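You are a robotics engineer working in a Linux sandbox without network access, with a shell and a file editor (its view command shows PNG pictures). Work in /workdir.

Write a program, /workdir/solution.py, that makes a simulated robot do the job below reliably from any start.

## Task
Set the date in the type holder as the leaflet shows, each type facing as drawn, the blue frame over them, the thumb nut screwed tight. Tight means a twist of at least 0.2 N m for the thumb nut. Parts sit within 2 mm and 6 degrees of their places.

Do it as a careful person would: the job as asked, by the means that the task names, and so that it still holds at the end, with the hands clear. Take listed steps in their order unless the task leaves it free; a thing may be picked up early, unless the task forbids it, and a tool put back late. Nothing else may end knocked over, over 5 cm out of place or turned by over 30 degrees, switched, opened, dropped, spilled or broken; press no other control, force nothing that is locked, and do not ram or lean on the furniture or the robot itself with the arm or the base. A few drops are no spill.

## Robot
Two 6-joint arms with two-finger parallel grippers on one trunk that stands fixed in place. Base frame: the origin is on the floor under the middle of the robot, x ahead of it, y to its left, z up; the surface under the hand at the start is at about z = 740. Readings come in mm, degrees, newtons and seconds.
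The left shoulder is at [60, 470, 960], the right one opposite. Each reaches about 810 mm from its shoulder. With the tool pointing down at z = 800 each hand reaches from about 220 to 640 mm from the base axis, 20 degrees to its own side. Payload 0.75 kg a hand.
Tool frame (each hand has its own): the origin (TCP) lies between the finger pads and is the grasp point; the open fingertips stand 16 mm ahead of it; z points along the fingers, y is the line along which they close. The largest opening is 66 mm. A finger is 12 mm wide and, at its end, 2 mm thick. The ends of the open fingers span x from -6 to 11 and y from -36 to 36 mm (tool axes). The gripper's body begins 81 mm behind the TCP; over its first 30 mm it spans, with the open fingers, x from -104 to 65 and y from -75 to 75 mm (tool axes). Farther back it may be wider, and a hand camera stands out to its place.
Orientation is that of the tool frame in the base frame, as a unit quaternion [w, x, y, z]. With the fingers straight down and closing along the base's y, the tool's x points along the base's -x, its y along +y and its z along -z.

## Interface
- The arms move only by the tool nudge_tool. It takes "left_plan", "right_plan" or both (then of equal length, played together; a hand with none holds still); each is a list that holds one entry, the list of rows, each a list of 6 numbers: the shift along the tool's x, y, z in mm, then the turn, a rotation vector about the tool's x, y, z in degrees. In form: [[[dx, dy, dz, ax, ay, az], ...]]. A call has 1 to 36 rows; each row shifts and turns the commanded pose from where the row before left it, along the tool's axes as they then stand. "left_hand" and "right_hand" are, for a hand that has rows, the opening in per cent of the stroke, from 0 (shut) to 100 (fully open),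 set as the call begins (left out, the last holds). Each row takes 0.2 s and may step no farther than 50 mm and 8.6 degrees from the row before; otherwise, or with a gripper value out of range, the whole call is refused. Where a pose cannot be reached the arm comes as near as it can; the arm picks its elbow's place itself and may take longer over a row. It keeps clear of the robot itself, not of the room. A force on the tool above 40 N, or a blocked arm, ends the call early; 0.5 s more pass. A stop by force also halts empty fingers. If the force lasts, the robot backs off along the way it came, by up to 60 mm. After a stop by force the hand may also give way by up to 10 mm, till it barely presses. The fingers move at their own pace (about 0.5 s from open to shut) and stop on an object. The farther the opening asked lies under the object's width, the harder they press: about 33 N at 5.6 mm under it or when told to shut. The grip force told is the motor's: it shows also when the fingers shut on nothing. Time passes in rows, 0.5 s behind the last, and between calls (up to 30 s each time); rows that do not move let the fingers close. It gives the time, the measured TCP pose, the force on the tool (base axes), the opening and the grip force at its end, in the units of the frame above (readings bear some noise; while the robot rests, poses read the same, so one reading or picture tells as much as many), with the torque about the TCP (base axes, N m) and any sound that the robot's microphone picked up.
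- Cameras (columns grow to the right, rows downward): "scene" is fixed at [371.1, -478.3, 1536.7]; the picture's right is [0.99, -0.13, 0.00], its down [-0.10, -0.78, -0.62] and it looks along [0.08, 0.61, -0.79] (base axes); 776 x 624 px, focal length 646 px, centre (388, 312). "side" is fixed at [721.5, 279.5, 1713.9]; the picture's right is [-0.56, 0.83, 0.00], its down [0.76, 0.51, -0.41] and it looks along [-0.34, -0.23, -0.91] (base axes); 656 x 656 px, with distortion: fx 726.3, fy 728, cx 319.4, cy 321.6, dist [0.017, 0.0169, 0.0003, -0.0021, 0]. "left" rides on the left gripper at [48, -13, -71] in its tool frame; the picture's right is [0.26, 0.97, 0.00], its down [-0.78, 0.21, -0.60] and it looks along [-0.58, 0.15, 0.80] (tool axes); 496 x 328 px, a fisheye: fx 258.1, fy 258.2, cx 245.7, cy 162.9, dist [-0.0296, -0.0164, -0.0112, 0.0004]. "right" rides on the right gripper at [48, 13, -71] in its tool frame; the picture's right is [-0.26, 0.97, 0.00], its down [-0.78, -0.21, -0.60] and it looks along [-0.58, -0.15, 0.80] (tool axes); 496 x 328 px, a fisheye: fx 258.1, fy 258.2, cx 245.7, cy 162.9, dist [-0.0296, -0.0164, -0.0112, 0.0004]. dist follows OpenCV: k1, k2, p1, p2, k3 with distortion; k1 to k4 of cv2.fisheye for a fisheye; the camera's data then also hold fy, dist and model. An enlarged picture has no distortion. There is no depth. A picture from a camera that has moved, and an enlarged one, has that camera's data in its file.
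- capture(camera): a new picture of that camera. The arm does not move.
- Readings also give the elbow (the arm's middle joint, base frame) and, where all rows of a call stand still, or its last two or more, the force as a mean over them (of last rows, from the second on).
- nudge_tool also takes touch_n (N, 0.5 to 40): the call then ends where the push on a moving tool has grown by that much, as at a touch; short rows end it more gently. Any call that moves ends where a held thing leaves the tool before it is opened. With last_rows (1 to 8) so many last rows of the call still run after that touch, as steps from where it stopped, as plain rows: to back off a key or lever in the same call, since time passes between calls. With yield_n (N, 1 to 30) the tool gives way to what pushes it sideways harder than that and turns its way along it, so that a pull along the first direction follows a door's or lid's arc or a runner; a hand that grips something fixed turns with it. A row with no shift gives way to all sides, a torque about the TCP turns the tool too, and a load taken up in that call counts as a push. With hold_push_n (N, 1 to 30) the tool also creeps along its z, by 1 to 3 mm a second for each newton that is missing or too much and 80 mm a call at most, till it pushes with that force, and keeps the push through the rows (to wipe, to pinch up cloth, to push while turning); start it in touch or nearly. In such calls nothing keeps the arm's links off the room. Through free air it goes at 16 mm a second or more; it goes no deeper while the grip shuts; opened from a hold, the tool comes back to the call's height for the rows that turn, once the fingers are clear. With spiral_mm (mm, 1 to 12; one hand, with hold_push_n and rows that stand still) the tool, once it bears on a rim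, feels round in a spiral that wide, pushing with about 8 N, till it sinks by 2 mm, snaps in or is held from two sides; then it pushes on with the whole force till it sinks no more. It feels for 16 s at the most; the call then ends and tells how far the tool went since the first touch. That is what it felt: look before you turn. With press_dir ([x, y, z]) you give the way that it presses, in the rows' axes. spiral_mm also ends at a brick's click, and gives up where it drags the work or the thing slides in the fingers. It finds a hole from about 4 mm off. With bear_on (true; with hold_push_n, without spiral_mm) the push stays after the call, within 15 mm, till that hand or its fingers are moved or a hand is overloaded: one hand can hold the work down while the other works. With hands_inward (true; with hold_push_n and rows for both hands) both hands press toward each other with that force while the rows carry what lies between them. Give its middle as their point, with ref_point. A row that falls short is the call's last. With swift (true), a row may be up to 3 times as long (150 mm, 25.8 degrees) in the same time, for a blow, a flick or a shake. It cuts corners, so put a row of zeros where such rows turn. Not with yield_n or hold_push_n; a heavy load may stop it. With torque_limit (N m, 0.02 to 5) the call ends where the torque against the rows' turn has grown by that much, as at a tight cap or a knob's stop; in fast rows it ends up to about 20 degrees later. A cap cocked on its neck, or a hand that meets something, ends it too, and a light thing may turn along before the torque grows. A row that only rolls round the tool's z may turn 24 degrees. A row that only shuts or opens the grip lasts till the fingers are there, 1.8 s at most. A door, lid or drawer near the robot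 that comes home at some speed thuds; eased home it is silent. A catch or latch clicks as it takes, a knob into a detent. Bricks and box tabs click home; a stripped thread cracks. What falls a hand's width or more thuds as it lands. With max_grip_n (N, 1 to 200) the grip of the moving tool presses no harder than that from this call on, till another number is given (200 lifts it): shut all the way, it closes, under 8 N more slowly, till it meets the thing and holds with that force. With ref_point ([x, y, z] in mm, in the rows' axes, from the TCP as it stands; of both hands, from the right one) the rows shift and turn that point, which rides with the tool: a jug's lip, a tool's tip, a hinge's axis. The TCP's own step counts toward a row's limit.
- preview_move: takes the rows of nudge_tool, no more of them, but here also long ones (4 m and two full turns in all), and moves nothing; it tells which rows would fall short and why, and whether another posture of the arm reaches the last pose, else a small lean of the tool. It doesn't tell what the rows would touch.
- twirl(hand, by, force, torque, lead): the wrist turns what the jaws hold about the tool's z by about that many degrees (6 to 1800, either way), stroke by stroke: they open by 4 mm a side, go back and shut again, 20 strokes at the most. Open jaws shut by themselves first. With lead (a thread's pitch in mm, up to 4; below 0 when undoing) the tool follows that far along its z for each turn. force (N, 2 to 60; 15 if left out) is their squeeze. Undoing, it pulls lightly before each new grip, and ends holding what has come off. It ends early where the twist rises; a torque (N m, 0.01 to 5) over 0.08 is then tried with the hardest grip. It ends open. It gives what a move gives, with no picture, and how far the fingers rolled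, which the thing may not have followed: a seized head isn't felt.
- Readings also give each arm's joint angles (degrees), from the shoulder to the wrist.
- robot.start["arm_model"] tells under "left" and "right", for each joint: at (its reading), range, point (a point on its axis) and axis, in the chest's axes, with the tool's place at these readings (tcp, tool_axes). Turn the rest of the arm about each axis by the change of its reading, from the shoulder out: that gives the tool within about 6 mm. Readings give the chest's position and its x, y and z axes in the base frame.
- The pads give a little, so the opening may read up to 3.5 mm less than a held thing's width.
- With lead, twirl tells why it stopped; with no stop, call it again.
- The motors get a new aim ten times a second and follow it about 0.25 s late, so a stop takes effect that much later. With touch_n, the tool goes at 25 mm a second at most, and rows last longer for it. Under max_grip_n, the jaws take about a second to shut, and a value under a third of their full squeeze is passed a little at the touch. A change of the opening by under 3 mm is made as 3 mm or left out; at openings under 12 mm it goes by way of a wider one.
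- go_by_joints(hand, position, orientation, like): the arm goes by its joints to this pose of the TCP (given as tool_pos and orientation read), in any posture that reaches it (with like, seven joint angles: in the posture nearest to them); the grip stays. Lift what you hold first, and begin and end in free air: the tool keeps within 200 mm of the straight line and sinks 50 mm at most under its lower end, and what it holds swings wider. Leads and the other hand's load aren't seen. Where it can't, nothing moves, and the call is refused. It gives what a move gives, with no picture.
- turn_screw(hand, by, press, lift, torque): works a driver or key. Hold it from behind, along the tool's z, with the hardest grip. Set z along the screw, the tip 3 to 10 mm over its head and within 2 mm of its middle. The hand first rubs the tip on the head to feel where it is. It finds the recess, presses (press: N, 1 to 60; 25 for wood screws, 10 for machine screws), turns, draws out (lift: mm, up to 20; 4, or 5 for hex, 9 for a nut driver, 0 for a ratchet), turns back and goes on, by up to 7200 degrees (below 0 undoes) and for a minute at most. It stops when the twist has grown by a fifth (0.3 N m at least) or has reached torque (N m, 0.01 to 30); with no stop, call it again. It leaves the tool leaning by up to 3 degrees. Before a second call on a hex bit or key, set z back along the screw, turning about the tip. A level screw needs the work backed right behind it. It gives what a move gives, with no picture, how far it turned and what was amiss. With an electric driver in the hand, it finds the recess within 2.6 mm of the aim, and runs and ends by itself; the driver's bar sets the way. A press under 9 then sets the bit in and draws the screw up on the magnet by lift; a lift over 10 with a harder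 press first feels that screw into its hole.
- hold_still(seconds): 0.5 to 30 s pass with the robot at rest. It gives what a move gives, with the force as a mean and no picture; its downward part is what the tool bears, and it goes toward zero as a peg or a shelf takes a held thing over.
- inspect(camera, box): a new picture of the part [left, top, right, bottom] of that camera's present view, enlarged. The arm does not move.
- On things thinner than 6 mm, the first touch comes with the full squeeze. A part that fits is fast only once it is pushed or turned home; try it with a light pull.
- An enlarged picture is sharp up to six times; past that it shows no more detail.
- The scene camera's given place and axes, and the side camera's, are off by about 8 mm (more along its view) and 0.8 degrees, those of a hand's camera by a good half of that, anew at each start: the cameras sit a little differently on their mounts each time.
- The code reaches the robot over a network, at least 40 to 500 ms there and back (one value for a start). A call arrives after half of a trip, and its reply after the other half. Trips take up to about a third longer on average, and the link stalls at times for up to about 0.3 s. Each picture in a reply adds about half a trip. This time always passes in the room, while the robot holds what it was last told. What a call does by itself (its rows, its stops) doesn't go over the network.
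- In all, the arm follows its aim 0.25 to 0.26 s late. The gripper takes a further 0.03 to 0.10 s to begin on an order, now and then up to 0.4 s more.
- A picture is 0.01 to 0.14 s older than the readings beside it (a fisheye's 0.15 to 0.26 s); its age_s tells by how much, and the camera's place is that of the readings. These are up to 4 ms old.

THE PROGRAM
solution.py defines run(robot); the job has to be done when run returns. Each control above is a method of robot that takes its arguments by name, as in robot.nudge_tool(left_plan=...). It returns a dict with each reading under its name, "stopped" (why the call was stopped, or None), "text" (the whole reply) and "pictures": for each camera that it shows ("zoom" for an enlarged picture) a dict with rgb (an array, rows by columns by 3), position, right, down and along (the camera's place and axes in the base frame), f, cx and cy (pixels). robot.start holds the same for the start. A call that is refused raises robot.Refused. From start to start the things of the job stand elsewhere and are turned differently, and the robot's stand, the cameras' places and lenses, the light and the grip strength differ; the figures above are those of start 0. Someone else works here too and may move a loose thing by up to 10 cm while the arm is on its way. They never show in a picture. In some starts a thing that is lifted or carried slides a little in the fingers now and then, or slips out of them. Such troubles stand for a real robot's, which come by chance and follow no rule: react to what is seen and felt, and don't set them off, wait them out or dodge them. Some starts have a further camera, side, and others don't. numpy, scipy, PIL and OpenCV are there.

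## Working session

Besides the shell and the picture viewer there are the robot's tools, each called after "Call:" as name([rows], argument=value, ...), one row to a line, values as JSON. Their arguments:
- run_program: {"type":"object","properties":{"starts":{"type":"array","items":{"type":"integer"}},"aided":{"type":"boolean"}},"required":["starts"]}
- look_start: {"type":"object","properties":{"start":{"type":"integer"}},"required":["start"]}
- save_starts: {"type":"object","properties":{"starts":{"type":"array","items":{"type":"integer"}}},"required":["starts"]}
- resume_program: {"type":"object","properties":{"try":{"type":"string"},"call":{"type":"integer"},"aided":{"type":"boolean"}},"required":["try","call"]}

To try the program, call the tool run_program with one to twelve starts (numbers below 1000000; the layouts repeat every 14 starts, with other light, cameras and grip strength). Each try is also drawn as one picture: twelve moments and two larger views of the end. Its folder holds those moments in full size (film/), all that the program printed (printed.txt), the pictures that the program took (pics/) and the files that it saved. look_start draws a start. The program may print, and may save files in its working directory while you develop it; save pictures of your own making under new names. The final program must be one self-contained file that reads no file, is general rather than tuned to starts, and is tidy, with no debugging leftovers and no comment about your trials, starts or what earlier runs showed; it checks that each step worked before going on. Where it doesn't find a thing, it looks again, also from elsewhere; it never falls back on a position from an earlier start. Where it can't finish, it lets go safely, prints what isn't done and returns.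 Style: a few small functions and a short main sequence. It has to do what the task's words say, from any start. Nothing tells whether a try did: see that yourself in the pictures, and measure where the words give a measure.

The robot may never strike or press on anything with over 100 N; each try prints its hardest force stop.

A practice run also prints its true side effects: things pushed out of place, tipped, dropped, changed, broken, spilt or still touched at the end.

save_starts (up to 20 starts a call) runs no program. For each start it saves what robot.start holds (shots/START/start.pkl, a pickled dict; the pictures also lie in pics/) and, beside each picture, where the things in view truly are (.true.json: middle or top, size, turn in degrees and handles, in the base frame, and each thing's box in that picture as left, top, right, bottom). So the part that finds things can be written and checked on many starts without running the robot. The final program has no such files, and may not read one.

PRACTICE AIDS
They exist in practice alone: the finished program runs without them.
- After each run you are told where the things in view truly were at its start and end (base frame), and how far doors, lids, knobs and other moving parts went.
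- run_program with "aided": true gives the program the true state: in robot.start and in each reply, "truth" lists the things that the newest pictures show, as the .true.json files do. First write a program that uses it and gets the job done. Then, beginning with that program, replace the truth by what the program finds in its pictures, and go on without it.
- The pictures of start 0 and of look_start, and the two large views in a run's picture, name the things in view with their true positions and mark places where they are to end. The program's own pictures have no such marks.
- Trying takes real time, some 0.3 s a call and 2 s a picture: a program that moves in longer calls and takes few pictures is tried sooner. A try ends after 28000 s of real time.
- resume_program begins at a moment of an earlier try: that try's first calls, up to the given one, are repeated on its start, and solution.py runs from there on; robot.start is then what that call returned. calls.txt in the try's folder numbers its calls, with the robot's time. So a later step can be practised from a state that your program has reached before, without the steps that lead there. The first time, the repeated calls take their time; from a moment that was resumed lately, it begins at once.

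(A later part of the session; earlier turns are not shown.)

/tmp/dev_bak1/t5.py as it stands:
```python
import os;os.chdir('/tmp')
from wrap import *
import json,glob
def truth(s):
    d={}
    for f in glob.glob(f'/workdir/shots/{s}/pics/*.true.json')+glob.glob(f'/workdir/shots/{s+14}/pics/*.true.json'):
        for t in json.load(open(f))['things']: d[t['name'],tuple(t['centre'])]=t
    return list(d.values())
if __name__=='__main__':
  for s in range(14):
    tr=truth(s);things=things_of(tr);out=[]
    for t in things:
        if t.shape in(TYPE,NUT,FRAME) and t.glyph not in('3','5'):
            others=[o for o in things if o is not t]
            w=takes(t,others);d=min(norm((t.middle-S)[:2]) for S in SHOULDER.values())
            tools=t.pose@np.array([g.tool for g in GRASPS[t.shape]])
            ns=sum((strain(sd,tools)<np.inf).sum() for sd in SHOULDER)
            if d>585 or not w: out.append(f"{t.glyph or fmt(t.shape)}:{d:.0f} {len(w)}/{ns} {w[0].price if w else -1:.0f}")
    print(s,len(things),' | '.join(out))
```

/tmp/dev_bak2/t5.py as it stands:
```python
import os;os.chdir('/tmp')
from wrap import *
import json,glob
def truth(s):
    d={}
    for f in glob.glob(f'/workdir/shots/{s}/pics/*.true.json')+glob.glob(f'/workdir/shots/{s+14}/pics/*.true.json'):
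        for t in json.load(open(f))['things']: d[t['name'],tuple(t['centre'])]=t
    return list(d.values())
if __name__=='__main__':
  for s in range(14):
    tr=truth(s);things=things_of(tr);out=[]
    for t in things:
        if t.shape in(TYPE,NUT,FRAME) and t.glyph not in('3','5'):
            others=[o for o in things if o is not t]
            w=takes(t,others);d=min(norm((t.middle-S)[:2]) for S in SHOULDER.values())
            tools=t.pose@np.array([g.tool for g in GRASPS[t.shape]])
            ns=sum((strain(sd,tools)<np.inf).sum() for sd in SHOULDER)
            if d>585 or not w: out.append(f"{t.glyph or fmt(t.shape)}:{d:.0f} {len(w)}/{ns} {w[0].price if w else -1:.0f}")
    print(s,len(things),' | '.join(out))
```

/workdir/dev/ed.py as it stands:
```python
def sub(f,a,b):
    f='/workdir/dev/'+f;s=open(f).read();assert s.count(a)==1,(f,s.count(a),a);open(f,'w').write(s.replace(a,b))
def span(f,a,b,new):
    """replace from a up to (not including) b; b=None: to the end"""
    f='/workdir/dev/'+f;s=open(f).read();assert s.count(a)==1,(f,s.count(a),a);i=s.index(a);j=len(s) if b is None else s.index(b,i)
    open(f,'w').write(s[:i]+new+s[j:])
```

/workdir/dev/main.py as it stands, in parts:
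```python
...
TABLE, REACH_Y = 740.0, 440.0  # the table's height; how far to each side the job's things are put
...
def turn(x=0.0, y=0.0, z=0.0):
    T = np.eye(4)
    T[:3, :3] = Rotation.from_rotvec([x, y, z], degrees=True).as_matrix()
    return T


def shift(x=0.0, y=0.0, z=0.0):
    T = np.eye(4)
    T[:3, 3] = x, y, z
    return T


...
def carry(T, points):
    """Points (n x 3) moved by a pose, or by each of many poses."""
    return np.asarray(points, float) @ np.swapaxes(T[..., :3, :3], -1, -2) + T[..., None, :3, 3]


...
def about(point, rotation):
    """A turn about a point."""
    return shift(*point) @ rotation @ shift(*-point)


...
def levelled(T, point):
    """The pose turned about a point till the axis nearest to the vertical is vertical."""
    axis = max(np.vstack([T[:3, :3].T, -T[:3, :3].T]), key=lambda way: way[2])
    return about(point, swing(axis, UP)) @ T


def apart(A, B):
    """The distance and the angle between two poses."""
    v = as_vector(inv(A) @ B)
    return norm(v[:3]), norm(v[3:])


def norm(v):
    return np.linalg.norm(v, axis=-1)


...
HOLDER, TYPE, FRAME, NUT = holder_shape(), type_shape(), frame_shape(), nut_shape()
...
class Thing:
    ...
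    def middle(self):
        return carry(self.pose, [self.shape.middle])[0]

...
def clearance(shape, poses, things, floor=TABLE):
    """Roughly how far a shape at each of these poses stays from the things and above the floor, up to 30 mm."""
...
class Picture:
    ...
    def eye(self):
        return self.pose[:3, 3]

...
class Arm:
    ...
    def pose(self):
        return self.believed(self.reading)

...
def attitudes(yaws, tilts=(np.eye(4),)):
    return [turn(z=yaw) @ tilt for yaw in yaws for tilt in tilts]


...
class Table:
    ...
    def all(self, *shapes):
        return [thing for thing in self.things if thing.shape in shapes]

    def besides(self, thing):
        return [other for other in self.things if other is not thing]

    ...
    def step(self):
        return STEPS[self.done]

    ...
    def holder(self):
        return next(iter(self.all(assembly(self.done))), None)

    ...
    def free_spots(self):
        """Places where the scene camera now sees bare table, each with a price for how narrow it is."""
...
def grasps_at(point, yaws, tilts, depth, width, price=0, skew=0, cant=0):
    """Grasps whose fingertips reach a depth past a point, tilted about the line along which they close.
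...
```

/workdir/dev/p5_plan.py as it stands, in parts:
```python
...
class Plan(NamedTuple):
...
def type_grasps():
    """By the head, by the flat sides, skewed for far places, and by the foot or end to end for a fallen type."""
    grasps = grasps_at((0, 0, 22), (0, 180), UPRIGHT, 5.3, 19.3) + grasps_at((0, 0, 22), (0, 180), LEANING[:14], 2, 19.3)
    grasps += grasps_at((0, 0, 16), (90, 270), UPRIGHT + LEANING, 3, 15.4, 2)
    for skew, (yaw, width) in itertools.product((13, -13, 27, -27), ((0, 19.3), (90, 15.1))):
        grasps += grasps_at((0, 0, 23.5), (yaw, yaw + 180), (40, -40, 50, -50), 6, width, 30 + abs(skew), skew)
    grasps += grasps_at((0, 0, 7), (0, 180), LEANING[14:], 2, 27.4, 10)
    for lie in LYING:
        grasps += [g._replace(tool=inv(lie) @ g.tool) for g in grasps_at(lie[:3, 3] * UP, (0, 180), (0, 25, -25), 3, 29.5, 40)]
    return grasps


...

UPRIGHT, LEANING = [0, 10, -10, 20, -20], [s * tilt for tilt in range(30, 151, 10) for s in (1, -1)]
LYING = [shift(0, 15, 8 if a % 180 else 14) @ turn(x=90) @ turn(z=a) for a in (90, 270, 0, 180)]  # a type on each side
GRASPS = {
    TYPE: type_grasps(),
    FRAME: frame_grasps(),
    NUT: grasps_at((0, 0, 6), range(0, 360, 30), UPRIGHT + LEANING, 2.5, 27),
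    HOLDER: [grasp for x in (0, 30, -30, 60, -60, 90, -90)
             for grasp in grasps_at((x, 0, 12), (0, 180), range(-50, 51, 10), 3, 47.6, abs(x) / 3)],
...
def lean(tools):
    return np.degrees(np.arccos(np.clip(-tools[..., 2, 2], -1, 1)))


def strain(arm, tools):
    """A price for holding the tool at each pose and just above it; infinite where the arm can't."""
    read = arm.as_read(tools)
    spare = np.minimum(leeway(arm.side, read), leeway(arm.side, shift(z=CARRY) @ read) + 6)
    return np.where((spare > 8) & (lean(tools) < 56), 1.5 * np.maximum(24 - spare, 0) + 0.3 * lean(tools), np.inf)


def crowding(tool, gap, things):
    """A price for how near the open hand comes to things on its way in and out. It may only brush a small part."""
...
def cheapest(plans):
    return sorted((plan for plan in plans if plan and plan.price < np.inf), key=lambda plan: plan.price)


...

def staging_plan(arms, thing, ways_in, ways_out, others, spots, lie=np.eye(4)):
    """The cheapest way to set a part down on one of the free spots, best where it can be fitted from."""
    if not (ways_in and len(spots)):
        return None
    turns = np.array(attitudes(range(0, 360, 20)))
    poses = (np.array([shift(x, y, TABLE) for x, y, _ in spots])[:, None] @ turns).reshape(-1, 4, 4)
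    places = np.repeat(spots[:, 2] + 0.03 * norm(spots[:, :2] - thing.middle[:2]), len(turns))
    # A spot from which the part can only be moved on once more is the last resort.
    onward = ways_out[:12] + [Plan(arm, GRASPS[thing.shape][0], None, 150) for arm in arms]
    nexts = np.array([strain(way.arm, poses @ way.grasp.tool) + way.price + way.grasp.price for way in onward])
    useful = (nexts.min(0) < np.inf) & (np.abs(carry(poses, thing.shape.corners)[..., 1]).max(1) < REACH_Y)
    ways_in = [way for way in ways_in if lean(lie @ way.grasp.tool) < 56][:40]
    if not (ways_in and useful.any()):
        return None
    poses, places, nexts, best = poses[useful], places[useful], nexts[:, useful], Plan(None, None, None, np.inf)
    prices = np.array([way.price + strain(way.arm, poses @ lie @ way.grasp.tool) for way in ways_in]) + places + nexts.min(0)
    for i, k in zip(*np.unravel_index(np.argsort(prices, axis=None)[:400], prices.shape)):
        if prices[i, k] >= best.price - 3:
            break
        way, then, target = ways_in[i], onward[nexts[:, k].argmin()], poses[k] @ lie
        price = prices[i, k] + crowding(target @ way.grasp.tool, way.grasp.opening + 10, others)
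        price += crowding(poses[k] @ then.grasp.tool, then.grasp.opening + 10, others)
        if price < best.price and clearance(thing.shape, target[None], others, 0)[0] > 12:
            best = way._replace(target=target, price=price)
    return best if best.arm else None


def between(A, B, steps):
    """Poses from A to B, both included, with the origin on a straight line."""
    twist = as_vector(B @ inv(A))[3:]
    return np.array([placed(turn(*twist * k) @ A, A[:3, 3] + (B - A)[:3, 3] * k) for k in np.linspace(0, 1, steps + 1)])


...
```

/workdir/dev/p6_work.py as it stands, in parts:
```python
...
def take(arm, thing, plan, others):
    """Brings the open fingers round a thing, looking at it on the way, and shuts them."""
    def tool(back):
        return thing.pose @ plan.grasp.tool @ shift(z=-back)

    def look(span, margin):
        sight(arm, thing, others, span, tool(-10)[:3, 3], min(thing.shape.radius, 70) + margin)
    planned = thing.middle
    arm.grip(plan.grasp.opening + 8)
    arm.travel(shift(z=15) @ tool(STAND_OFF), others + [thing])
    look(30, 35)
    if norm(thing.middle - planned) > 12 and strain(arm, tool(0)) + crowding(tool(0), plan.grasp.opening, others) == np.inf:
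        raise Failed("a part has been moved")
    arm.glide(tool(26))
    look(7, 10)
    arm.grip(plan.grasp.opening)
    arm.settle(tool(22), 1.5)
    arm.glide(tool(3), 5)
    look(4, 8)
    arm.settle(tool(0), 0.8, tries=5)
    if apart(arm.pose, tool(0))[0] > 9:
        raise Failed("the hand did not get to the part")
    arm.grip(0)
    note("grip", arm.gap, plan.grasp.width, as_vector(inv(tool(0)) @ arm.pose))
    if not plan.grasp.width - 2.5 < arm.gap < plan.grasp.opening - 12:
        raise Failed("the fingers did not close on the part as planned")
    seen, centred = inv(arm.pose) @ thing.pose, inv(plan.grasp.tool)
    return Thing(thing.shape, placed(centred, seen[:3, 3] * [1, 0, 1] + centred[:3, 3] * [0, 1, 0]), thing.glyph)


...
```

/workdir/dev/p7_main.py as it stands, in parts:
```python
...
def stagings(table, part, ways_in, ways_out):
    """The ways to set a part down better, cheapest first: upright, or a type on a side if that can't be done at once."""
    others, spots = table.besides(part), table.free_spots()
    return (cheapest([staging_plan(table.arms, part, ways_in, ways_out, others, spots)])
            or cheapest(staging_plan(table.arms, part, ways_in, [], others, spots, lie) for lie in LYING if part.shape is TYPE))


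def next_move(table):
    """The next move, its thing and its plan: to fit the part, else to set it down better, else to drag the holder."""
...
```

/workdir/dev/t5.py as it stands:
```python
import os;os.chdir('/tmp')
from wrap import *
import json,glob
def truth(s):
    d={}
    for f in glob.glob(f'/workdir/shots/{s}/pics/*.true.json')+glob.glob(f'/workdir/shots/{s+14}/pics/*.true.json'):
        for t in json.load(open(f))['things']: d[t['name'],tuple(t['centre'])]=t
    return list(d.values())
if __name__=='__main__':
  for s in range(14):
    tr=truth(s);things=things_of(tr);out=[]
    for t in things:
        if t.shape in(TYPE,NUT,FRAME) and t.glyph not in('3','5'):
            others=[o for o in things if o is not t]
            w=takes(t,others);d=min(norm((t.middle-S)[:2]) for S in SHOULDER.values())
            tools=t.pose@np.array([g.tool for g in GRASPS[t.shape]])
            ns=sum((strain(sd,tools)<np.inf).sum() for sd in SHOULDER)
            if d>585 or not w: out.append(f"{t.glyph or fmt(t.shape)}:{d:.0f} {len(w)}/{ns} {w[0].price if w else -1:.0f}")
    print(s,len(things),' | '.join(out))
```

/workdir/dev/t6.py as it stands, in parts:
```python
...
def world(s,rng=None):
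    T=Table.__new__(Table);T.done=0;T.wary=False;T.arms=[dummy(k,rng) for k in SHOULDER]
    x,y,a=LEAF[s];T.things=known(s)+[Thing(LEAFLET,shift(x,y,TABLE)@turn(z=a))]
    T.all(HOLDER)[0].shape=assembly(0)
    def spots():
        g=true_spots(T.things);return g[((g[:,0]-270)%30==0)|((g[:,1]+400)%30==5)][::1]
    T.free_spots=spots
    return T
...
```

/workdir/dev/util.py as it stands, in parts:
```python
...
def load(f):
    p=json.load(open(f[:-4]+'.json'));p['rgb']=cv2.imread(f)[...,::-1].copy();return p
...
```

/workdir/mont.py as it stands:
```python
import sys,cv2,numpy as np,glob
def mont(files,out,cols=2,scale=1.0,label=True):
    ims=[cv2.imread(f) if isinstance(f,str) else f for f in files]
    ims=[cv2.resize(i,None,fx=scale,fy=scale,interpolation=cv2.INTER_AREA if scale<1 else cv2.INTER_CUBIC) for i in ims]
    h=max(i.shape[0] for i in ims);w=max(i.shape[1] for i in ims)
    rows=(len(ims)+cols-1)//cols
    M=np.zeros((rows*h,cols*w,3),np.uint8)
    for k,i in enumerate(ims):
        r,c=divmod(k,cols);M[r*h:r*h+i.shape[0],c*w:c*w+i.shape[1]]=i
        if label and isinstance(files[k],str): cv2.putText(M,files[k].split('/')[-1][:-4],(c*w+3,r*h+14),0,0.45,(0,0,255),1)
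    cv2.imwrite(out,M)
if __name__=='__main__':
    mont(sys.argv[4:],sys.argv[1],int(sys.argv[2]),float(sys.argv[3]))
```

```bash
cd /workdir/dev; cat p7_main.py; cat wrap.py; cat t6.py; cat /tmp/x2.py; cat build.py; cat ed.py; cat lg.sh
```

```text
# ---------------------------------------------------------------- the job

def candidates(table):
    """The loose parts that the next step may use. A fallen type whose face can't be read is stood up first."""
    parts = table.all(table.step.shape)
    return ([part for part in parts if part.glyph == table.step.glyph]
            or [part for part in parts if not part.glyph and part.pose[2, 2] < 0.9])


def views(table):
    """Where to look from: near the doubted parts and the clues, near the holder, and then all over the table."""
    points = [part.middle for part in table.all(table.step.shape) if part.doubted] + table.clues[:2]
    for point in points + [thing.middle for thing in table.all(assembly(table.done))]:
        yield from cheapest(viewpoint(arm, point, np.zeros(3), table.things) for arm in table.arms)[:1]
    for x, y in ((420, -260), (420, 260), (400, -40), (300, -380), (300, 120)):
        yield Plan(table.arms[y < 0], None, shift(x, y, TABLE + 200) @ turn(y=180), 0)


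def look_around(table):
    """Looks with the hands' cameras till the holder and the next part are known for sure."""
    for view in views(table):
        if table.holder and not all(part.doubted for part in candidates(table)):
            break
        view.arm.grip(STROKE)
        view.arm.travel(view.target, table.things)
        note("LOOK", view.arm.side, as_vector(view.target))
        table.search(view.arm.side, view.arm.look(), [view.arm.fingers])
        view.arm.park(table.things)
    if not (table.holder and candidates(table)):
        raise Failed("a part was not found")


def look_over(table):
    """Brings what is known of the table, and each arm's bearing, up to date."""
    table.survey()
    if not table.holder:
        look_around(table)
    for arm in 2 * table.arms:
        if table.holder and (arm.landmark is None or apart(arm.landmark, table.holder.pose)[0] > 15):
            take_bearing(arm, table.holder, table.besides(table.holder))
            table.survey()
    look_around(table)


def stagings(table, part, ways_in, ways_out):
    """The ways to set a part down better, cheapest first: upright, or a type on a side if that can't be done at once."""
    others, spots = table.besides(part), table.free_spots()
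    return (cheapest([staging_plan(table.arms, part, ways_in, ways_out, others, spots)])
            or cheapest(staging_plan(table.arms, part, ways_in, [], others, spots, lie) for lie in LYING if part.shape is TYPE))


def next_move(table):
    """The next move, its thing and its plan: to fit the part, else to set it down better, else to drag the holder."""
    step, holder, arms, moves = table.step, table.holder, table.arms, []
    for part in candidates(table):
        ways_in, ways_out = takes(arms, part, table.besides(part)), fittings(arms, step, holder, table.besides(part))
        if ways_out and step.shape is NUT and sits(part, holder.pose @ step.seat):
            return tighten, part, ways_out[0]
        moves += [(plan.price, fit, part, plan) for plan in direct_plans(ways_in, ways_out) if part.glyph == step.glyph]
        if ways_in and ways_out and all(price > 100 for price, *_ in moves):
            moves += [(plan.price + 40, set_down, part, plan) for plan in stagings(table, part, ways_in, ways_out)]
    if moves:
        return min(moves, key=lambda move: move[0])[1:]
    if takes(arms, part, [thing for thing in table.besides(part) if thing is not holder]):
        next_arms = {way.arm for way in ways_in if step.shape is FRAME} or arms
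        if plan := drag_plan(arms, holder, STEPS[table.done:], next_arms, table.besides(holder)):
            return drag, holder, plan
    raise Failed("there is no way to reach the part and its seat")


def advance(table):
    """Looks at the table and makes one move toward the next step."""
    look_over(table)
    holder, step = table.holder, table.step
    for part in candidates(table):
        if step.shape is not NUT and part.glyph == step.glyph and sits(part, holder.pose @ step.seat):
            return table.tick_off(part)
    move, thing, plan = next_move(table)
    note("MOVE", table.done, move.__name__, thing.shape, thing.glyph, thing.middle, plan.arm.side, plan.price, lean(thing.pose @ plan.grasp.tool), plan.grasp.width, as_vector(plan.target))
    arm = plan.arm
    others = table.things = table.besides(thing)
    if move is drag:
        return drag(arm, holder, plan, others)
    if move is not tighten:
        fetch(arm, thing, plan, others)
        if move is set_down:
            return set_down(arm, plan.target, others)
        fit(arm, holder, plan.target, others)
    if step.shape is NUT:
        tighten(arm, holder, plan, others)
    table.tick_off(thing)


def withdraw(arm, table):
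    """Sets down what the hand still holds, frees the fingers and parks the arm."""
    if arm.load:
        arm.relax()
    if arm.load and arm.gap > 6:
        lift(arm)
        way = Plan(arm, Grasp(inv(arm.load.pose), arm.gap, arm.gap + 15, 0), None, 0)
        load = Thing(arm.load.shape, arm.pose @ arm.load.pose)
        plan = staging_plan(table.arms, load, [way], [], table.things, table.free_spots())
        set_down(arm, plan.target if plan else arm.origin, table.things)
    arm.load = None
    if arm.reply[arm.side + "_grip_force"] > 5:
        let_go(arm, 14)
    if arm.pose[2, 3] < TABLE + 95:
        arm.glide(shift(z=TABLE + 100 - arm.pose[2, 3]) @ arm.pose)
    if not arm.calibrated:
        arm.grip(STROKE)
        arm.calibrate()
    arm.park(table.things)


def attempt(table, action):
    """Does something and tells whether it went well. If not, all that was known is checked again later."""
    try:
        action(table)
        return True
    except (Failed, table.robot.Refused) as trouble:
        note("FAILED", str(trouble))
        print(f"Setback: {trouble}.")
        table.view, table.wary = None, True
        for arm in table.arms:
            if not arm.parked:
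                arm.forget()
        return False


def clear_hands(table):
    for arm in table.arms:
        if not arm.parked:
            withdraw(arm, table)


def run(robot):
    table, tries = Table(robot), collections.Counter()
    while any(attempt(table, clear_hands) for _ in range(4)) and table.done < len(STEPS) and tries[table.done] < 12:
        tries[table.done] += 1
        attempt(table, advance)
    left = [step.name for step in STEPS[table.done:]]
    print("Not done: " + ", ".join(left) if left else "The date is set, the frame is on and the nut is tight.")
"""dev helpers: notes, overlays, truth."""
import main,cv2,numpy as np,time,pickle
from main import *
np.set_printoptions(precision=1,suppress=True,linewidth=200)
NAMES={id(v):k for k,v in vars(main).items() if isinstance(v,Shape)}
N=[0];LOG=open('log.txt','w');ROBOT=[None]
def draw(P,sh,T,bl=(),im=None):
    im=P.rgb[...,::-1].copy() if im is None else im
    for u in outline(P,sh,T,bl)[1]: cv2.circle(im,tuple((u*16).astype(int)),14,(0,0,255),-1,cv2.LINE_AA,4)
    return im
def fmt(a):
    if isinstance(a,Shape): return NAMES.get(id(a),'shape')
    if isinstance(a,(float,np.floating)): return f'{a:.2f}'
    if isinstance(a,tuple): return '('+' '.join(map(fmt,a))+')'
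    return str(a)
def note(*a):
    if a[0] in('sight','load'):
        tag,sh,found,arm,P,T,bl=a[:7];N[0]+=1
        d=[] if len(a)<8 else ['moved',np.r_[Thing(sh,T).middle-Thing(sh,a[7]).middle,as_vector(T@inv(a[7]))[3:]]]
        cv2.imwrite(f'o{N[0]:03d}_{tag}.jpg',draw(P,sh,T,bl))
        a=(tag,N[0],arm.side,sh,found,'gap',arm.gap,'in tool',as_vector(inv(arm.pose)@T)[:3],*d)
    if a[0]=='examine':
        tag,sh,found,g,P,T,bl=a;N[0]+=1
        cv2.imwrite(f'o{N[0]:03d}_{tag}.jpg',draw(P,sh,T,bl) if T is not None else P.rgb[...,::-1])
        a=(tag,N[0],sh,found,g,None if T is None else as_vector(T))
    print(f'[{ROBOT[0].n}]' if ROBOT[0] else '',*map(fmt,a),file=LOG,flush=True)
main.note=note
class Spy:
    def __init__(s,r): s.r=r;s.start=r.start;s.Refused=r.Refused;s.n=0;s.last=r.start;ROBOT[0]=s
    def __getattr__(s,k):
        def f(**kw):
            s.last=getattr(s.r,k)(**kw);s.n+=1
            odd=[l for l in s.last['text'].split('\n') if l and not l.startswith(('left_','right_','chest','time_s','left joints allow','right joints allow','stops so far'))]
            if odd and k not in('capture','inspect'): print(f'[{s.n}] REPLY',k,' | '.join(odd)[:300],file=LOG,flush=True)
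            return s.last
        return f
GL=dict(one='1',two='2',three='3',five='5',seven='7',kay='K')
def things_of(truth):
    out=[]
    for t in (truth['things'] if isinstance(truth,dict) else truth):
        n=t['name'];W=shift(*t['centre'][:2],t['foot_top_z'][0])@turn(z=t['yaw'])
        if n=='type holder': out.append(Thing(HOLDER,W@shift(32.5)))
        elif n.endswith(' type'): out.append(Thing(TYPE,W,GL[n.split()[1]]))
        elif n=='thumb nut': out.append(Thing(NUT,W))
        elif n=='blue clamp frame': out.append(Thing(FRAME,W))
        elif n=='frame rest': out.append(Thing(REST,W))
        elif n=='type board': out.append(Thing(BOARD,W))
    return out
def true_spots(things):
    g=np.array([(x,y) for x in range(270,620,15) for y in range(-400,401,15)],float)
    P=np.c_[g,np.full(len(g),TABLE+3)]
    room=np.min([t.shape.distance(carry(inv(t.pose),P)) for t in things],axis=0)
    return np.c_[g,0.5*np.maximum(60-room,0)+0.2*np.maximum(330-g[:,0],0)][room>28]
_follow=Arm.follow
def follow(s,path,learn=True,**o):
    q0=s.q;d=s.drift.copy();_follow(s,path,learn,**o)
    with open('follow.txt','a') as f: print(ROBOT[0].n,int(s.side=='left'),int(learn),len(path),*np.r_[q0,path[-1],path[-1] if s.aim is None else joints(s.side,s.aim),s.q,d].round(3),file=f)
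Arm.follow=follow

def resumed(robot,s):
    st=dict(robot.start);p=pickle.load(open(f'/workdir/shots/{s}/start.pkl','rb'));st['pictures']=p['pictures'];now=dict(st)
    robot.start=p;A={k:Arm(robot,k) for k in SHOULDER}
    for a in A.values(): a.reply=now
    return A
def park(a,things):
    a.twist=np.eye(4);a.offset=np.zeros(3)
    a.travel(tool_pose(a.side,np.array([80 if a.side=='right' else -80,-30,135,0,75,0.])),things)

def compare(found,true):
    """errors of found things against the truth"""
    out=[];left=list(found)
    for t in true:
        c=[f for f in left if f.shape is t.shape or (t.shape is HOLDER and f.shape.radius>130 and f.shape is not LEAFLET)]
        f=min(c,key=lambda f:norm(f.middle-t.middle),default=None)
        name=t.glyph or fmt(t.shape)
        if f is None or norm(f.middle-t.middle)>50: out.append(name+':MISSING');continue
        left.remove(f);tw=list(t.shape.twins)+([turn(z=180)] if t.shape in(BOARD,REST) else [])
        ang=min(apart(f.pose@w,t.pose)[1] for w in tw)
        out.append(f"{name}{'' if f.glyph==t.glyph else '='+str(f.glyph)}:{norm((f.middle-t.middle)[:2]):.0f}/{(f.middle-t.middle)[2]:.0f}/{ang:.0f}")
    return ' '.join(out+[f'EXTRA {fmt(f.shape)}{f.glyph}{f.middle}' for f in left if f.shape is not LEAFLET])

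import hashlib
REC=[None]
def sid(sh):
    if id(sh) in NAMES: return NAMES[id(sh)]
    for d in range(8):
        if assembly(d) is sh: return ('assembly',d)
    for g in range(70):
        if finger_shape(g) is sh: return ('finger_shape',g)
def unsid(n): return getattr(main,n) if isinstance(n,str) else getattr(main,n[0])(n[1])
def record(kind,P,sh,T,span,bl,res):
    REC[0]=REC[0] or open('rec.pkl','wb')
    pickle.dump(dict(kind=kind,n=ROBOT[0].n,o=N[0]+1,h=hashlib.md5(np.ascontiguousarray(P.rgb).tobytes()).hexdigest(),cam=P.pose,shape=sid(sh),pose=T,span=span,bl=[(sid(b.shape),b.pose) for b in bl],res=res),REC[0]);REC[0].flush()
_locate=main.locate;DEPTH=[0]
def locate_rec(P,sh,T,span,bl,trust=FREE):
    DEPTH[0]+=1
    try: res=_locate(P,sh,T,span,bl,trust)
    finally: DEPTH[0]-=1
    if ROBOT[0] and not DEPTH[0]: record('locate',P,sh,T,span,bl,res)
    return res
main.locate=locate_rec
_find_load=main.find_load
def find_load_rec(arm,P):
    if ROBOT[0]: record('load',P,arm.load.shape,arm.pose@arm.load.pose,0,[arm.fingers],None)
    before=arm.load.pose;res=_find_load(arm,P);d=as_vector(arm.load.pose@inv(before));d[:3]=carry(arm.load.pose,[arm.load.shape.middle])[0]-carry(before,[arm.load.shape.middle])[0]
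    if norm(d[:3])>2.5 or norm(d[3:])>3.5: note('SLID',d)
    return res
main.find_load=find_load_rec
_tick=Table.tick_off
def tick(s,part): _tick(s,part);note('DONE',s.done)
Table.tick_off=tick
from s0 import *
import sys,collections
LEAF=[(784,116,-76),(719,-41,-88),(790,10,-94.5),(755,-130,-94),(775,48,-82),(807,155,-108),(777,108,-86),(797,-29,-102),(782,60,-98),(746,25,-85),(744,49,-72),(858,-25,-77),(810,0,-97.5),(774,58,-94)]
def dummy(side,rng=None):
    a=Arm.__new__(Arm);a.side=side;a.twist=np.eye(4);a.offset=np.zeros(3);a.setbacks=collections.Counter()
    if rng is not None: a.twist=turn(*rng.normal(0,2.3,3));a.offset=rng.normal(0,4,3)
    return a
def world(s,rng=None):
    T=Table.__new__(Table);T.done=0;T.wary=False;T.arms=[dummy(k,rng) for k in SHOULDER]
    x,y,a=LEAF[s];T.things=known(s)+[Thing(LEAFLET,shift(x,y,TABLE)@turn(z=a))]
    T.all(HOLDER)[0].shape=assembly(0)
    def spots():
        g=true_spots(T.things);return g[((g[:,0]-270)%30==0)|((g[:,1]+400)%30==5)][::1]
    T.free_spots=spots
    return T
def play(T,upto=7):
    out=[];L=T.all(LEAFLET)
    for _ in range(25):
        if T.done==upto: break
        try: move,t,plan=next_move(T)
        except Failed: out.append(f'NOWAY{T.done}');break
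        target=T.holder.pose@plan.target if move in(fit,tighten) else plan.target
        tools=np.array([(t.pose if move is not tighten else target)@plan.grasp.tool,target@plan.grasp.tool])
        lf=clearance(hand_shape(40),tools,L,0).min()
        out.append(f"{t.glyph or fmt(t.shape)[:2]}{dict(fit='',set_down='~' if target[2,2]>.9 else '_',drag='DRAG',tighten='T')[move.__name__]}{plan.arm.side[0].upper()}{plan.price:.0f}/{lean(tools[0]):.0f}/{lean(tools[1]):.0f}"+(f'!{lf:.0f}' if lf<30 else ''))
        if move is drag: out[-1]+=str(as_vector(inv(t.pose)@plan.target)[[0,1,5]].round())
        if move in(drag,set_down): t.pose=plan.target
        else:
            h=T.holder;T.tick_off(t);T.things.append(Thing(assembly(T.done),h.pose))
    else: out.append('ENDLESS')
    return out
if __name__=='__main__':
  seed=int(os.environ.get('SEED',0))
  for s in (map(int,sys.argv[1:]) if sys.argv[1:] else range(14)):
    T=world(s,np.random.default_rng(seed*100+s) if seed else None);t0=time.time()
    v=[viewpoint(a,carry(T.holder.pose,[(0,0,20)])[0],T.holder.pose[:3,0],T.things) for a in T.arms]
    out=[f'V{p.price:.0f}/{lean(p.target):.0f}' if p else 'NOVIEW' for p in v]+play(T)
    print(s,f'{time.time()-t0:.0f}s',' '.join(out),flush=True)
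from t6 import *
T=world(1);T.things=[t for t in T.things if t.shape is not TYPE or t.glyph in'35']
for li,lie in enumerate(LYING[:3:2]):
  for x,y in((400,-40),):
    for yaw in range(0,360,30):
        t=Thing(TYPE,shift(x,y,TABLE)@turn(z=yaw)@lie);o=T.things
        wi=takes(T.arms,t,o);wo=fittings(T.arms,STEPS[3],T.holder,o)
        up=[w for w in wi if lean(w.grasp.tool)<56]
        p=staging_plan(T.arms,t,wi,wo,o,T.free_spots())
        print(li,yaw,len(wi),[(w.arm.side[0],round(lean(w.grasp.tool)),round(lean(t.pose@w.grasp.tool)),round(w.price),round((t.pose@w.grasp.tool)[2,0],1)) for w in up][:5],p and round(p.price))
import glob
open('/workdir/dev/main.py','w').write(''.join(open(f).read() for f in sorted(glob.glob('/workdir/dev/p[0-9]_*.py'))).rstrip()+'\n')
def sub(f,a,b):
    f='/workdir/dev/'+f;s=open(f).read();assert s.count(a)==1,(f,s.count(a),a);open(f,'w').write(s.replace(a,b))
def span(f,a,b,new):
    """replace from a up to (not including) b; b=None: to the end"""
    f='/workdir/dev/'+f;s=open(f).read();assert s.count(a)==1,(f,s.count(a),a);i=s.index(a);j=len(s) if b is None else s.index(b,i)
    open(f,'w').write(s[:i]+new+s[j:])
#!/bin/bash
# lg.sh run from to [exclude-regex]
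awk -v a=$2 -v b=$3 '{ if (match($0,/^\[[0-9]+\]/)) n=substr($0,2,RLENGTH-2)+0; if (n>=a && n<=b) print }' /workdir/runs/$1/log.txt | grep -v "${4:-^$}" | cut -c1-${W:-170}
```

```bash
cd /workdir; grep "MOVE\|FAILED\|SLID\|dragged\|LOOK\|DONE\|leaves\|left the" runs/031_start57/log.txt | cut -c1-150 | head -80; W=200 dev/lg.sh 031_start57 770 815 "REPLY"
```

```text
[32] MOVE 0 fit TYPE 2 [292.5  -9.2 754.5] left 24.32 0.00 19.30 [44.5  0.  12.   0.   0.   0. ]
[37] FAILED a part is not where it was
[60] LOOK right [ 331.8 -368.9  864.5  -46.6  173.9    0. ]
[67] MOVE 0 set_down TYPE 2 [359.3 -63.2 754.5] right 8.96 0.00 19.30 [390.  40. 740.   0.   0.   0.]
[92] MOVE 0 fit TYPE 2 [393.2  34.6 754.5] left 5.20 0.00 19.30 [44.5  0.  12.   0.   0.   0. ]
[106] REPLY nudge_tool heard: thud | stopped in row 9 (left hand): the held thing left the tool; the commanded pose is now the measured one
[106] FAILED the left arm was stopped: stopped in row 9 (left hand): the held thing left the tool; the commanded pose is now the measured one
[132] LOOK right [ 420.6 -169.7  870.1  -46.6  173.9    0. ]
[138] LOOK right [ 331.8 -368.9  864.5  -46.6  173.9    0. ]
[145] MOVE 0 set_down TYPE 2 [ 349.4 -348.3  754.5] right 19.56 0.00 19.30 [330. -20. 740.   0.   0.  80.]
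[171] LOOK left [488.  193.1 863.5 -46.6 173.9   0. ]
[177] LOOK right [ 658.9 -282.1  865.3 -157.2  -65.1  -27.7]
[183] LOOK right [310.7 -38.3 864.5 -46.6 173.9   0. ]
[186] MOVE 0 fit TYPE 2 [328.  -21.1 754.5] left 18.42 0.00 19.30 [44.5  0.  12.   0.   0.   0. ]
[225] SLID [-0.   0.2  5.2 -0.6  2.  -0.5]
[234] DONE 1
[239] MOVE 1 set_down TYPE 7 [ 436.8 -150.   760.3] right 39.56 34.52 15.40 [330. -20. 740.   0.   0.   0.]
[266] MOVE 1 fit TYPE 7 [331.6 -27.4 754.5] left 30.10 0.00 19.30 [26.  0. 12.  0.  0.  0.]
[297] DONE 2
[302] MOVE 2 set_down TYPE 1 [ 521.9 -330.1  748. ] right 73.13 50.00 19.30 [430.  60. 740.   0.   0. 100.]
[305] FAILED a part has been moved
[328] LOOK right [ 502.9 -341.1  858.   -46.6  173.9    0. ]
[334] MOVE 2 set_down TYPE None [ 517.6 -317.   756.2] right 57.83 50.00 19.30 [350.   0. 740.   0.   0. -80.]
[351] SLID [-1.4 -0.8  4.   1.1  6.1  0.8]
[364] LOOK left [488.1 193.1 863.5 -46.6 173.9   0. ]
[369] LOOK left [333.5  10.9 864.5  68.9 166.3  -0. ]
[372] MOVE 2 fit TYPE 1 [344.5  -2.2 754.5] left 16.91 0.00 19.30 [-1.1  0.  12.   0.   0.   0. ]
[384] REPLY nudge_tool stopped in row 6 (left hand): the held thing left the tool; the commanded pose is now the measured one
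[384] FAILED the left arm was stopped: stopped in row 6 (left hand): the held thing left the tool; the commanded pose is now the measured one
[409] LOOK left [330.9  11.6 864.5  68.9 166.3  -0. ]
[413] MOVE 2 fit TYPE 1 [341.4   1.  754.5] left 16.91 0.00 19.30 [-1.1  0.  12.   0.   0.   0. ]
[438] DONE 3
[443] MOVE 3 set_down TYPE None [498.8 198.2 753.4] left 158.53 5.28 15.40 [470. 155. 754.  90.   0.   0.]
[455] REPLY nudge_tool stopped in row 6 (left hand): the held thing left the tool; the commanded pose is now the measured one
[455] FAILED the left arm was stopped: stopped in row 6 (left hand): the held thing left the tool; the commanded pose is now the measured one
[479] LOOK left [486.6 193.2 863.5 -46.6 173.9   0. ]
[483] MOVE 3 set_down TYPE None [505.6 206.  753.3] left 171.87 2.94 15.40 [483.  147.5 754.   80.9 -46.7 -46.7]
[501] SLID [ 1.4 -0.1 -2.4 -0.7  1.2  0.4]
[513] LOOK left [450.8 124.6 863.2 -46.6 173.9   0. ]
[517] MOVE 3 set_down TYPE None [468.2 138.6 753.6] left 158.99 15.03 15.40 [395.2  77.4 754.  -73.7  61.9 -61.9]
[545] LOOK left [397.2  64.6 863.3 -46.6 173.9   0. ]
[549] MOVE 3 set_down TYPE None [413.3  78.9 753.3] left 157.98 2.05 15.40 [410.  15. 754.  90.   0.   0.]
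[579] LOOK right [393.5 -25.9 863.3 -46.6 173.9   0. ]
[584] MOVE 3 set_down TYPE None [412.3  -3.4 753.3] right 158.77 14.34 15.40 [ 330.    15.   754.     0.  -127.3  127.3]
[616] LOOK left [315.1   5.8 863.5  68.9 166.3  -0. ]
[620] MOVE 3 set_down TYPE None [324.8  -5.2 753.4] right 158.49 13.10 15.40 [404.8 -57.4 754.   73.7 -61.9 -61.9]
[649] LOOK right [368.9 -80.  863.3 -46.6 173.9   0. ]
[653] MOVE 3 set_down TYPE None [387.1 -56.  754. ] right 158.60 12.80 15.40 [ 364.8 -137.4  754.   -64.3  -76.6   76.6]
[678] LOOK right [ 334.7 -171.6  863.3  -90.   155.9    0. ]
[683] MOVE 3 set_down TYPE None [ 345.1 -138.2  753.3] right 158.77 2.73 15.40 [363.  -32.5 754.  -52.4 -90.7  90.7]
[698] SLID [ 1.1  0.  -3.2 -1.2  0.3  0.3]
[709] LOOK right [326.1 -62.8 863.2 -46.6 173.9   0. ]
[713] MOVE 3 set_down TYPE None [344.9 -40.1 753.8] right 159.47 6.38 15.40 [444.8 -37.4 754.  -64.3 -76.6  76.6]
[741] LOOK right [408.1 -59.7 863.2 -46.6 173.9   0. ]
[746] MOVE 3 set_down TYPE None [425.9 -36.8 753.9] right 158.04 12.55 15.40 [364.8 -37.4 754.  -64.3 -76.6  76.6]
[765] REPLY nudge_tool stopped in row 8 (right hand): the held thing left the tool; the commanded pose is now the measured one
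[765] FAILED the right arm was stopped: stopped in row 8 (right hand): the held thing left the tool; the commanded pose is now the measured one
[790] LOOK right [404.9 -21.2 858.  -46.6 173.9   0. ]
[796] MOVE 3 set_down TYPE None [423.9   0.3 748. ] right 156.53 0.00 19.30 [364.8 -37.4 748.    7.9 -89.8   7.9]
[809] FAILED the fingers did not close on the part as planned
[834] LOOK right [405.1 -19.7 858.  -46.6 173.9   0. ]
[840] MOVE 3 set_down TYPE None [423.7   2.  748. ] right 156.54 0.00 19.30 [350.  -55.  748.  -69.3  69.3  69.3]
[772] examine 223 LEAFLET 1.00 None [725.8 -21.8 746.3   0.9   0.4 -87. ]
[773] examine 224 shape 0.96 None [351.4 223.6 747.1   0.7  -0.2  74.9]
[774] examine 225 FRAME 0.83 None [507.4 312.1 771.   -0.8   0.8  93.6]
[775] examine 226 BOARD 0.97 None [ 498.9 -216.9  746.     0.4   -0.3   78.6]
[776] examine 227 TYPE 1.27 3 [ 528.  -221.4  753.2    0.3    0.5 -101.4]
[777] examine 228 TYPE 1.14 K [ 693.9 -292.8  752.5   -1.4   -5.2  157.6]
[778] examine 229 TYPE 1.28 5 [ 483.9 -145.   756.3    0.5    0.5 -102. ]
[779] examine 230 TYPE 0.98 None [436.7 -23.2 755.8  -5.8 -89.6  -6. ]
[780] examine 231 NUT 0.60 None None
[781] examine 232 NUT 0.94 None [540.1 106.7 756.7   1.1   0.   -6.3]
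[785] sight 233 right shape 0.96 gap 65.90 in tool [-29.1   2.2 122.8]
[785] BEARING right 0.96 44.85 40.00 112.18 [ 4.2 27.8  2.5] [-0.   2.3 -1.8]
[790] LOOK right [404.9 -21.2 858.  -46.6 173.9   0. ]
[792] examine 234 TYPE 0.89 None [438.2  -1.3 747.8  -5.  -88.9  -5.1]
[793] examine 235 TYPE 1.28 3 [ 531.9 -200.6  746.9   -0.2   -0.3 -100.5]
[794] examine 236 TYPE 1.29 5 [ 486.9 -121.7  747.8   -0.3    0.1 -100.5]
[796] MOVE 3 set_down TYPE None [423.9   0.3 748. ] right 156.53 0.00 19.30 [364.8 -37.4 748.    7.9 -89.8   7.9]
[799] sight 237 right TYPE 0.96 gap 41.90 in tool [-23.6  -0.3  81.5] moved [ 0.9 -2.1  0.8 -0.   0.6 -0.1]
[801] sight 238 right TYPE 0.87 gap 41.90 in tool [-23.8   2.   38.1] moved [-0.1  0.  -0.   0.2  0.2 -0.3]
[806] sight 239 right TYPE 0.91 gap 34.00 in tool [-19.5  -2.1  19.3] moved [ 0.3  0.1  0.9  0.2 -0.2  0. ]
[809] grip 25.10 19.30 [-0.3  0.7  0.5 -0.1 -0.1 -0. ]
[809] FAILED the fingers did not close on the part as planned
```

```bash
cd /workdir; R=runs/031_start57; python3 mont.py v/a.png 3 0.7 $R/o234* $R/o237* $R/o239*; ls $R | grep -v "^o[0-9]" 
```

```text
calls.txt
film
film.png
follow.txt
log.txt
pics
printed.txt
rec.pkl
solution.py
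```

View /workdir/v/a.png

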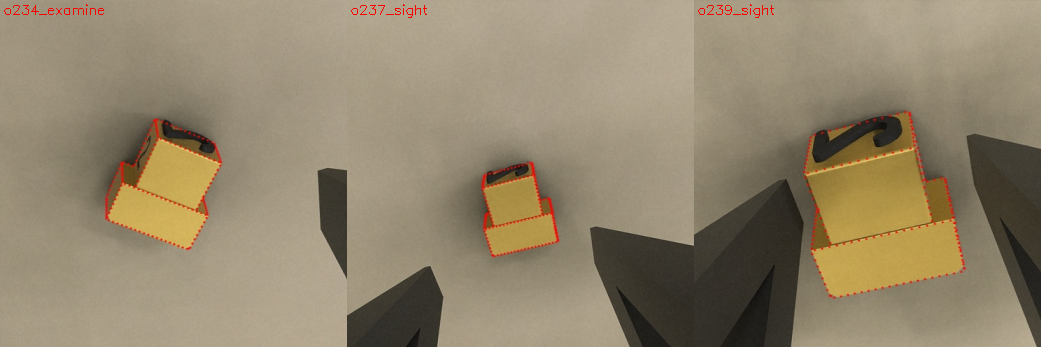

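```bash
cd /workdir/dev; cat > /tmp/x3.py <<'E'
from s0 import *
poly=np.array([(x,0,z) for z in np.linspace(16,-24,41) for x in (np.interp(z,[-42,16],[-23,-3]),np.interp(z,[-42,16],[30,6.95]))])
for zc in (22,23,24,25):
  row=[]
  for tilt in (0,20,-20,30,-30,40,-40,50,-50,60,-60,70,-70,90,-90,110,-110,130,-130,150,-150):
    g=grasps_at((0,0,zc),[0],[tilt],5.3 if abs(tilt)<25 else 2,19.3)[0]
    P=carry(g.tool,poly);d=np.hypot(np.maximum(np.abs(P[:,0])-8,0),np.maximum(P[:,2]-12.7,0)).min()
    row.append(f'{tilt}:{d:.1f}')
  print(zc,' '.join(row))
E
./py /tmp/x3.py
```

```text
22 0:4.0 20:3.0 -20:2.3 30:5.6 -30:4.6 40:5.2 -40:3.9 50:5.0 -50:3.5 60:4.8 -60:3.1 70:4.9 -70:2.8 90:1.8 -90:0.0 110:0.0 -110:0.0 130:0.0 -130:0.0 150:0.0 -150:0.0
23 0:5.0 20:4.0 -20:3.3 30:6.6 -30:5.6 40:6.2 -40:4.9 50:6.0 -50:4.5 60:5.8 -60:4.1 70:5.9 -70:3.8 90:2.7 -90:0.4 110:0.0 -110:0.0 130:0.0 -130:0.0 150:0.0 -150:0.0
24 0:6.0 20:5.0 -20:4.3 30:7.6 -30:6.6 40:7.2 -40:5.9 50:7.0 -50:5.5 60:6.8 -60:5.1 70:6.9 -70:4.8 90:3.6 -90:1.4 110:0.0 -110:0.0 130:0.0 -130:0.0 150:0.0 -150:0.0
25 0:7.0 20:6.0 -20:5.3 30:8.6 -30:7.6 40:8.2 -40:6.9 50:8.0 -50:6.5 60:7.8 -60:6.1 70:7.9 -70:5.8 90:4.6 -90:2.2 110:0.3 -110:0.0 130:0.0 -130:0.0 150:0.0 -150:0.0
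```

```bash
cd /workdir/dev; cat > /tmp/e1.py <<'E'
from ed import *
sub('p5_plan.py','grasps_at((0, 0, 22), (0, 180), LEANING[:14], 2, 19.3)','grasps_at((0, 0, 23), (0, 180), LEANING, 2, 19.3)')
sub('p5_plan.py','UPRIGHT + LEANING, 3, 15.4, 2)','UPRIGHT + LEANING + UPTURNED, 3, 15.4, 2)')
sub('p5_plan.py','LEANING[14:], 2, 27.4, 10)','UPTURNED, 2, 27.4, 10)')
sub('p5_plan.py','UPRIGHT + LEANING, 2.5, 27)','UPRIGHT + LEANING + UPTURNED, 2.5, 27)')
span('p5_plan.py','UPRIGHT, LEANING =','GRASPS = {','''UPRIGHT, LEANING, UPTURNED = ([s * tilt for tilt in range(least, most + 1, 10) for s in (1, -1)[:1 + bool(tilt)]]
                              for least, most in ((0, 20), (30, 70), (80, 150)))
# A type on each of its sides, and on each edge of its foot, tipped so little that it rights itself when it is let go.
LYING = [shift(0, 15, 8 if a % 180 else 14) @ turn(x=90) @ turn(z=a) for a in (90, 270, 0, 180)]
TIPPED = [about(np.array([8 * s, 0, 0]), turn(y=17 * s)) for s in (1, -1)]
TIPPED += [about(np.array([0, -14 * s, 0]), turn(x=25 * s)) for s in (1, -1)]
''')
span('p5_plan.py','def staging_plan','def between','''def staging_plan(thing, ways_in, onward, others, spots, lie=np.eye(4)):
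    """The cheapest way to set a part down, lying so, on one of the free spots where one of the onward ways can take it."""
    ways_in = [way for way in ways_in if lean(lie @ way.grasp.tool) < 56][:40]
    if not (ways_in and onward and len(spots)):
        return None
    turns, best = np.array(attitudes(range(0, 360, 20))), Plan(None, None, None, np.inf)
    poses = (np.array([shift(x, y, TABLE) for x, y, _ in spots])[:, None] @ turns).reshape(-1, 4, 4)
    places = np.repeat(spots[:, 2] + 0.03 * norm(spots[:, :2] - thing.middle[:2]), len(turns)) + 0.6 * apart(lie, np.eye(4))[1]
    places[np.abs(carry(poses, thing.shape.corners)[..., 1]).max(1) > REACH_Y] = np.inf
    nexts = np.array([strain(way.arm, poses @ way.grasp.tool) + way.price + way.grasp.price for way in onward])
    prices = np.array([way.price + strain(way.arm, poses @ lie @ way.grasp.tool) for way in ways_in]) + places + nexts.min(0)
    for i, k in zip(*np.unravel_index(np.argsort(prices, axis=None)[:400], prices.shape)):
        if prices[i, k] >= best.price - 3:
            break
        way, then, target = ways_in[i], onward[nexts[:, k].argmin()], poses[k] @ lie
        price = prices[i, k] + crowding(target @ way.grasp.tool, way.grasp.opening + 10, others)
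        price += crowding(poses[k] @ then.grasp.tool, then.grasp.opening + 10, others)
        if price < best.price and clearance(thing.shape, target[None], others, 0)[0] > 12:
            best = way._replace(target=target, price=price)
    return best if best.arm else None


def from_above(arms, shape):
    """Plain ways to take a part up again. They are dear, since it may then have to be set down once more."""
    return [Plan(arm, GRASPS[shape][0], None, 150) for arm in arms]


def standing_up(arms, lie):
    """The ways to take a type that lies so, such that it can be stood up."""
    grasps = [grasp._replace(tool=lie @ grasp.tool) for grasp in GRASPS[TYPE] if lean(grasp.tool) < 61]
    return [Plan(arm, grasp, None, 150) for arm in arms for grasp in grasps if lean(grasp.tool) < 31]


''')
span('p7_main.py','def stagings','def next_move','''def stagings(table, part, ways_in, ways_out):
    """The ways to set a part down better, cheapest first: upright, or a type on a side if that can't be done at once."""
    others, spots, onward = table.besides(part), table.free_spots(), ways_out[:12] + from_above(table.arms, part.shape)
    fallen = part.shape is TYPE and part.pose[2, 2] < 0.9
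    return (cheapest(staging_plan(part, ways_in, onward, others, spots, lie) for lie in [np.eye(4)] + TIPPED * fallen)
            or cheapest(staging_plan(part, ways_in, standing_up(table.arms, lie), others, spots, lie) for lie in LYING * fallen))


''')
sub('p7_main.py','staging_plan(table.arms, load, [way], [], table.things, table.free_spots())','staging_plan(load, [way], from_above(table.arms, load.shape), table.things, table.free_spots())')
sub('p7_main.py','''    points = [part.middle for part in table.all(table.step.shape) if part.doubted] + table.clues[:2]
''','''    parts = sorted(table.all(table.step.shape), key=lambda part: not part.glyph)
    points = [part.middle for part in parts if part.doubted] + table.clues[:2]
''')
sub('p6_work.py','planned) > 12 and','planned) > 22 and')
E
./py /tmp/e1.py && python3 build.py
cat > /tmp/x2.py <<'E'
from t6 import *
rng=np.random.default_rng(int(sys.argv[1]))
REST_=[LYING[0],LYING[1],LYING[2],LYING[3],shift(z=29.8)@turn(x=180),shift(z=13.6)@turn(x=104),shift(z=13.6)@turn(x=-104)]
for n in range(int(sys.argv[2])):
    s=rng.integers(14);T=world(s,rng);T.things=[t for t in T.things if t.shape is not TYPE or t.glyph in'35']
    li=rng.integers(7)
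    while 1:
        x,y=rng.uniform(260,600),rng.uniform(-350,350);t=Thing(TYPE,shift(x,y,TABLE)@turn(z=rng.uniform(0,360))@REST_[li],'2')
        if clearance(TYPE,t.pose[None],T.things,0)[0]>4: break
    T.things.append(t);out=[];t0=time.time()
    for _ in range(8):
        try: move,p,plan=next_move(T)
        except Failed: out.append('NOWAY');break
        target=T.holder.pose@plan.target if move is fit else plan.target
        out.append(f"{move.__name__}{plan.arm.side[0].upper()}{plan.price:.0f}/{lean(p.pose@plan.grasp.tool):.0f}/{lean(target@plan.grasp.tool):.0f}/t{np.degrees(np.arccos(target[2,2])):.0f}")
        if move is fit: break
        p.pose=target
        if move is set_down and target[2,2]>.85:
            p.pose=levelled(target,target[:3,3]);p.pose[2,3]=TABLE
    print(s,li,round(x),round(y),f'{time.time()-t0:.0f}s',' '.join(out),flush=True)
E
(./py /tmp/x2.py 1 20 > /tmp/o1 2>&1 & ./py /tmp/x2.py 2 20 > /tmp/o2 2>&1; wait); cat /tmp/o1 /tmp/o2
```

```text
Traceback (most recent call last):
  File "/tmp/x2.py", line 12, in <module>
    try: move,p,plan=next_move(T)
                     ~~~~~~~~~^^^
  File "/workdir/dev/main.py", line 1509, in next_move
    moves += [(plan.price + 40, set_down, part, plan) for plan in stagings(table, part, ways_in, ways_out)]
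                                                                  ~~~~~~~~^^^^^^^^^^^^^^^^^^^^^^^^^^^^^^^^
  File "/workdir/dev/main.py", line 1496, in stagings
    return (cheapest(staging_plan(part, ways_in, onward, others, spots, lie) for lie in [np.eye(4)] + TIPPED * fallen)
                                                                                                      ~~~~~~~^~~~~~~~
TypeError: can't multiply sequence by non-int of type 'numpy.bool'
Traceback (most recent call last):
  File "/tmp/x2.py", line 12, in <module>
    try: move,p,plan=next_move(T)
                     ~~~~~~~~~^^^
  File "/workdir/dev/main.py", line 1509, in next_move
    moves += [(plan.price + 40, set_down, part, plan) for plan in stagings(table, part, ways_in, ways_out)]
                                                                  ~~~~~~~~^^^^^^^^^^^^^^^^^^^^^^^^^^^^^^^^
  File "/workdir/dev/main.py", line 1496, in stagings
    return (cheapest(staging_plan(part, ways_in, onward, others, spots, lie) for lie in [np.eye(4)] + TIPPED * fallen)
                                                                                                      ~~~~~~~^~~~~~~~
TypeError: can't multiply sequence by non-int of type 'numpy.bool'
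```

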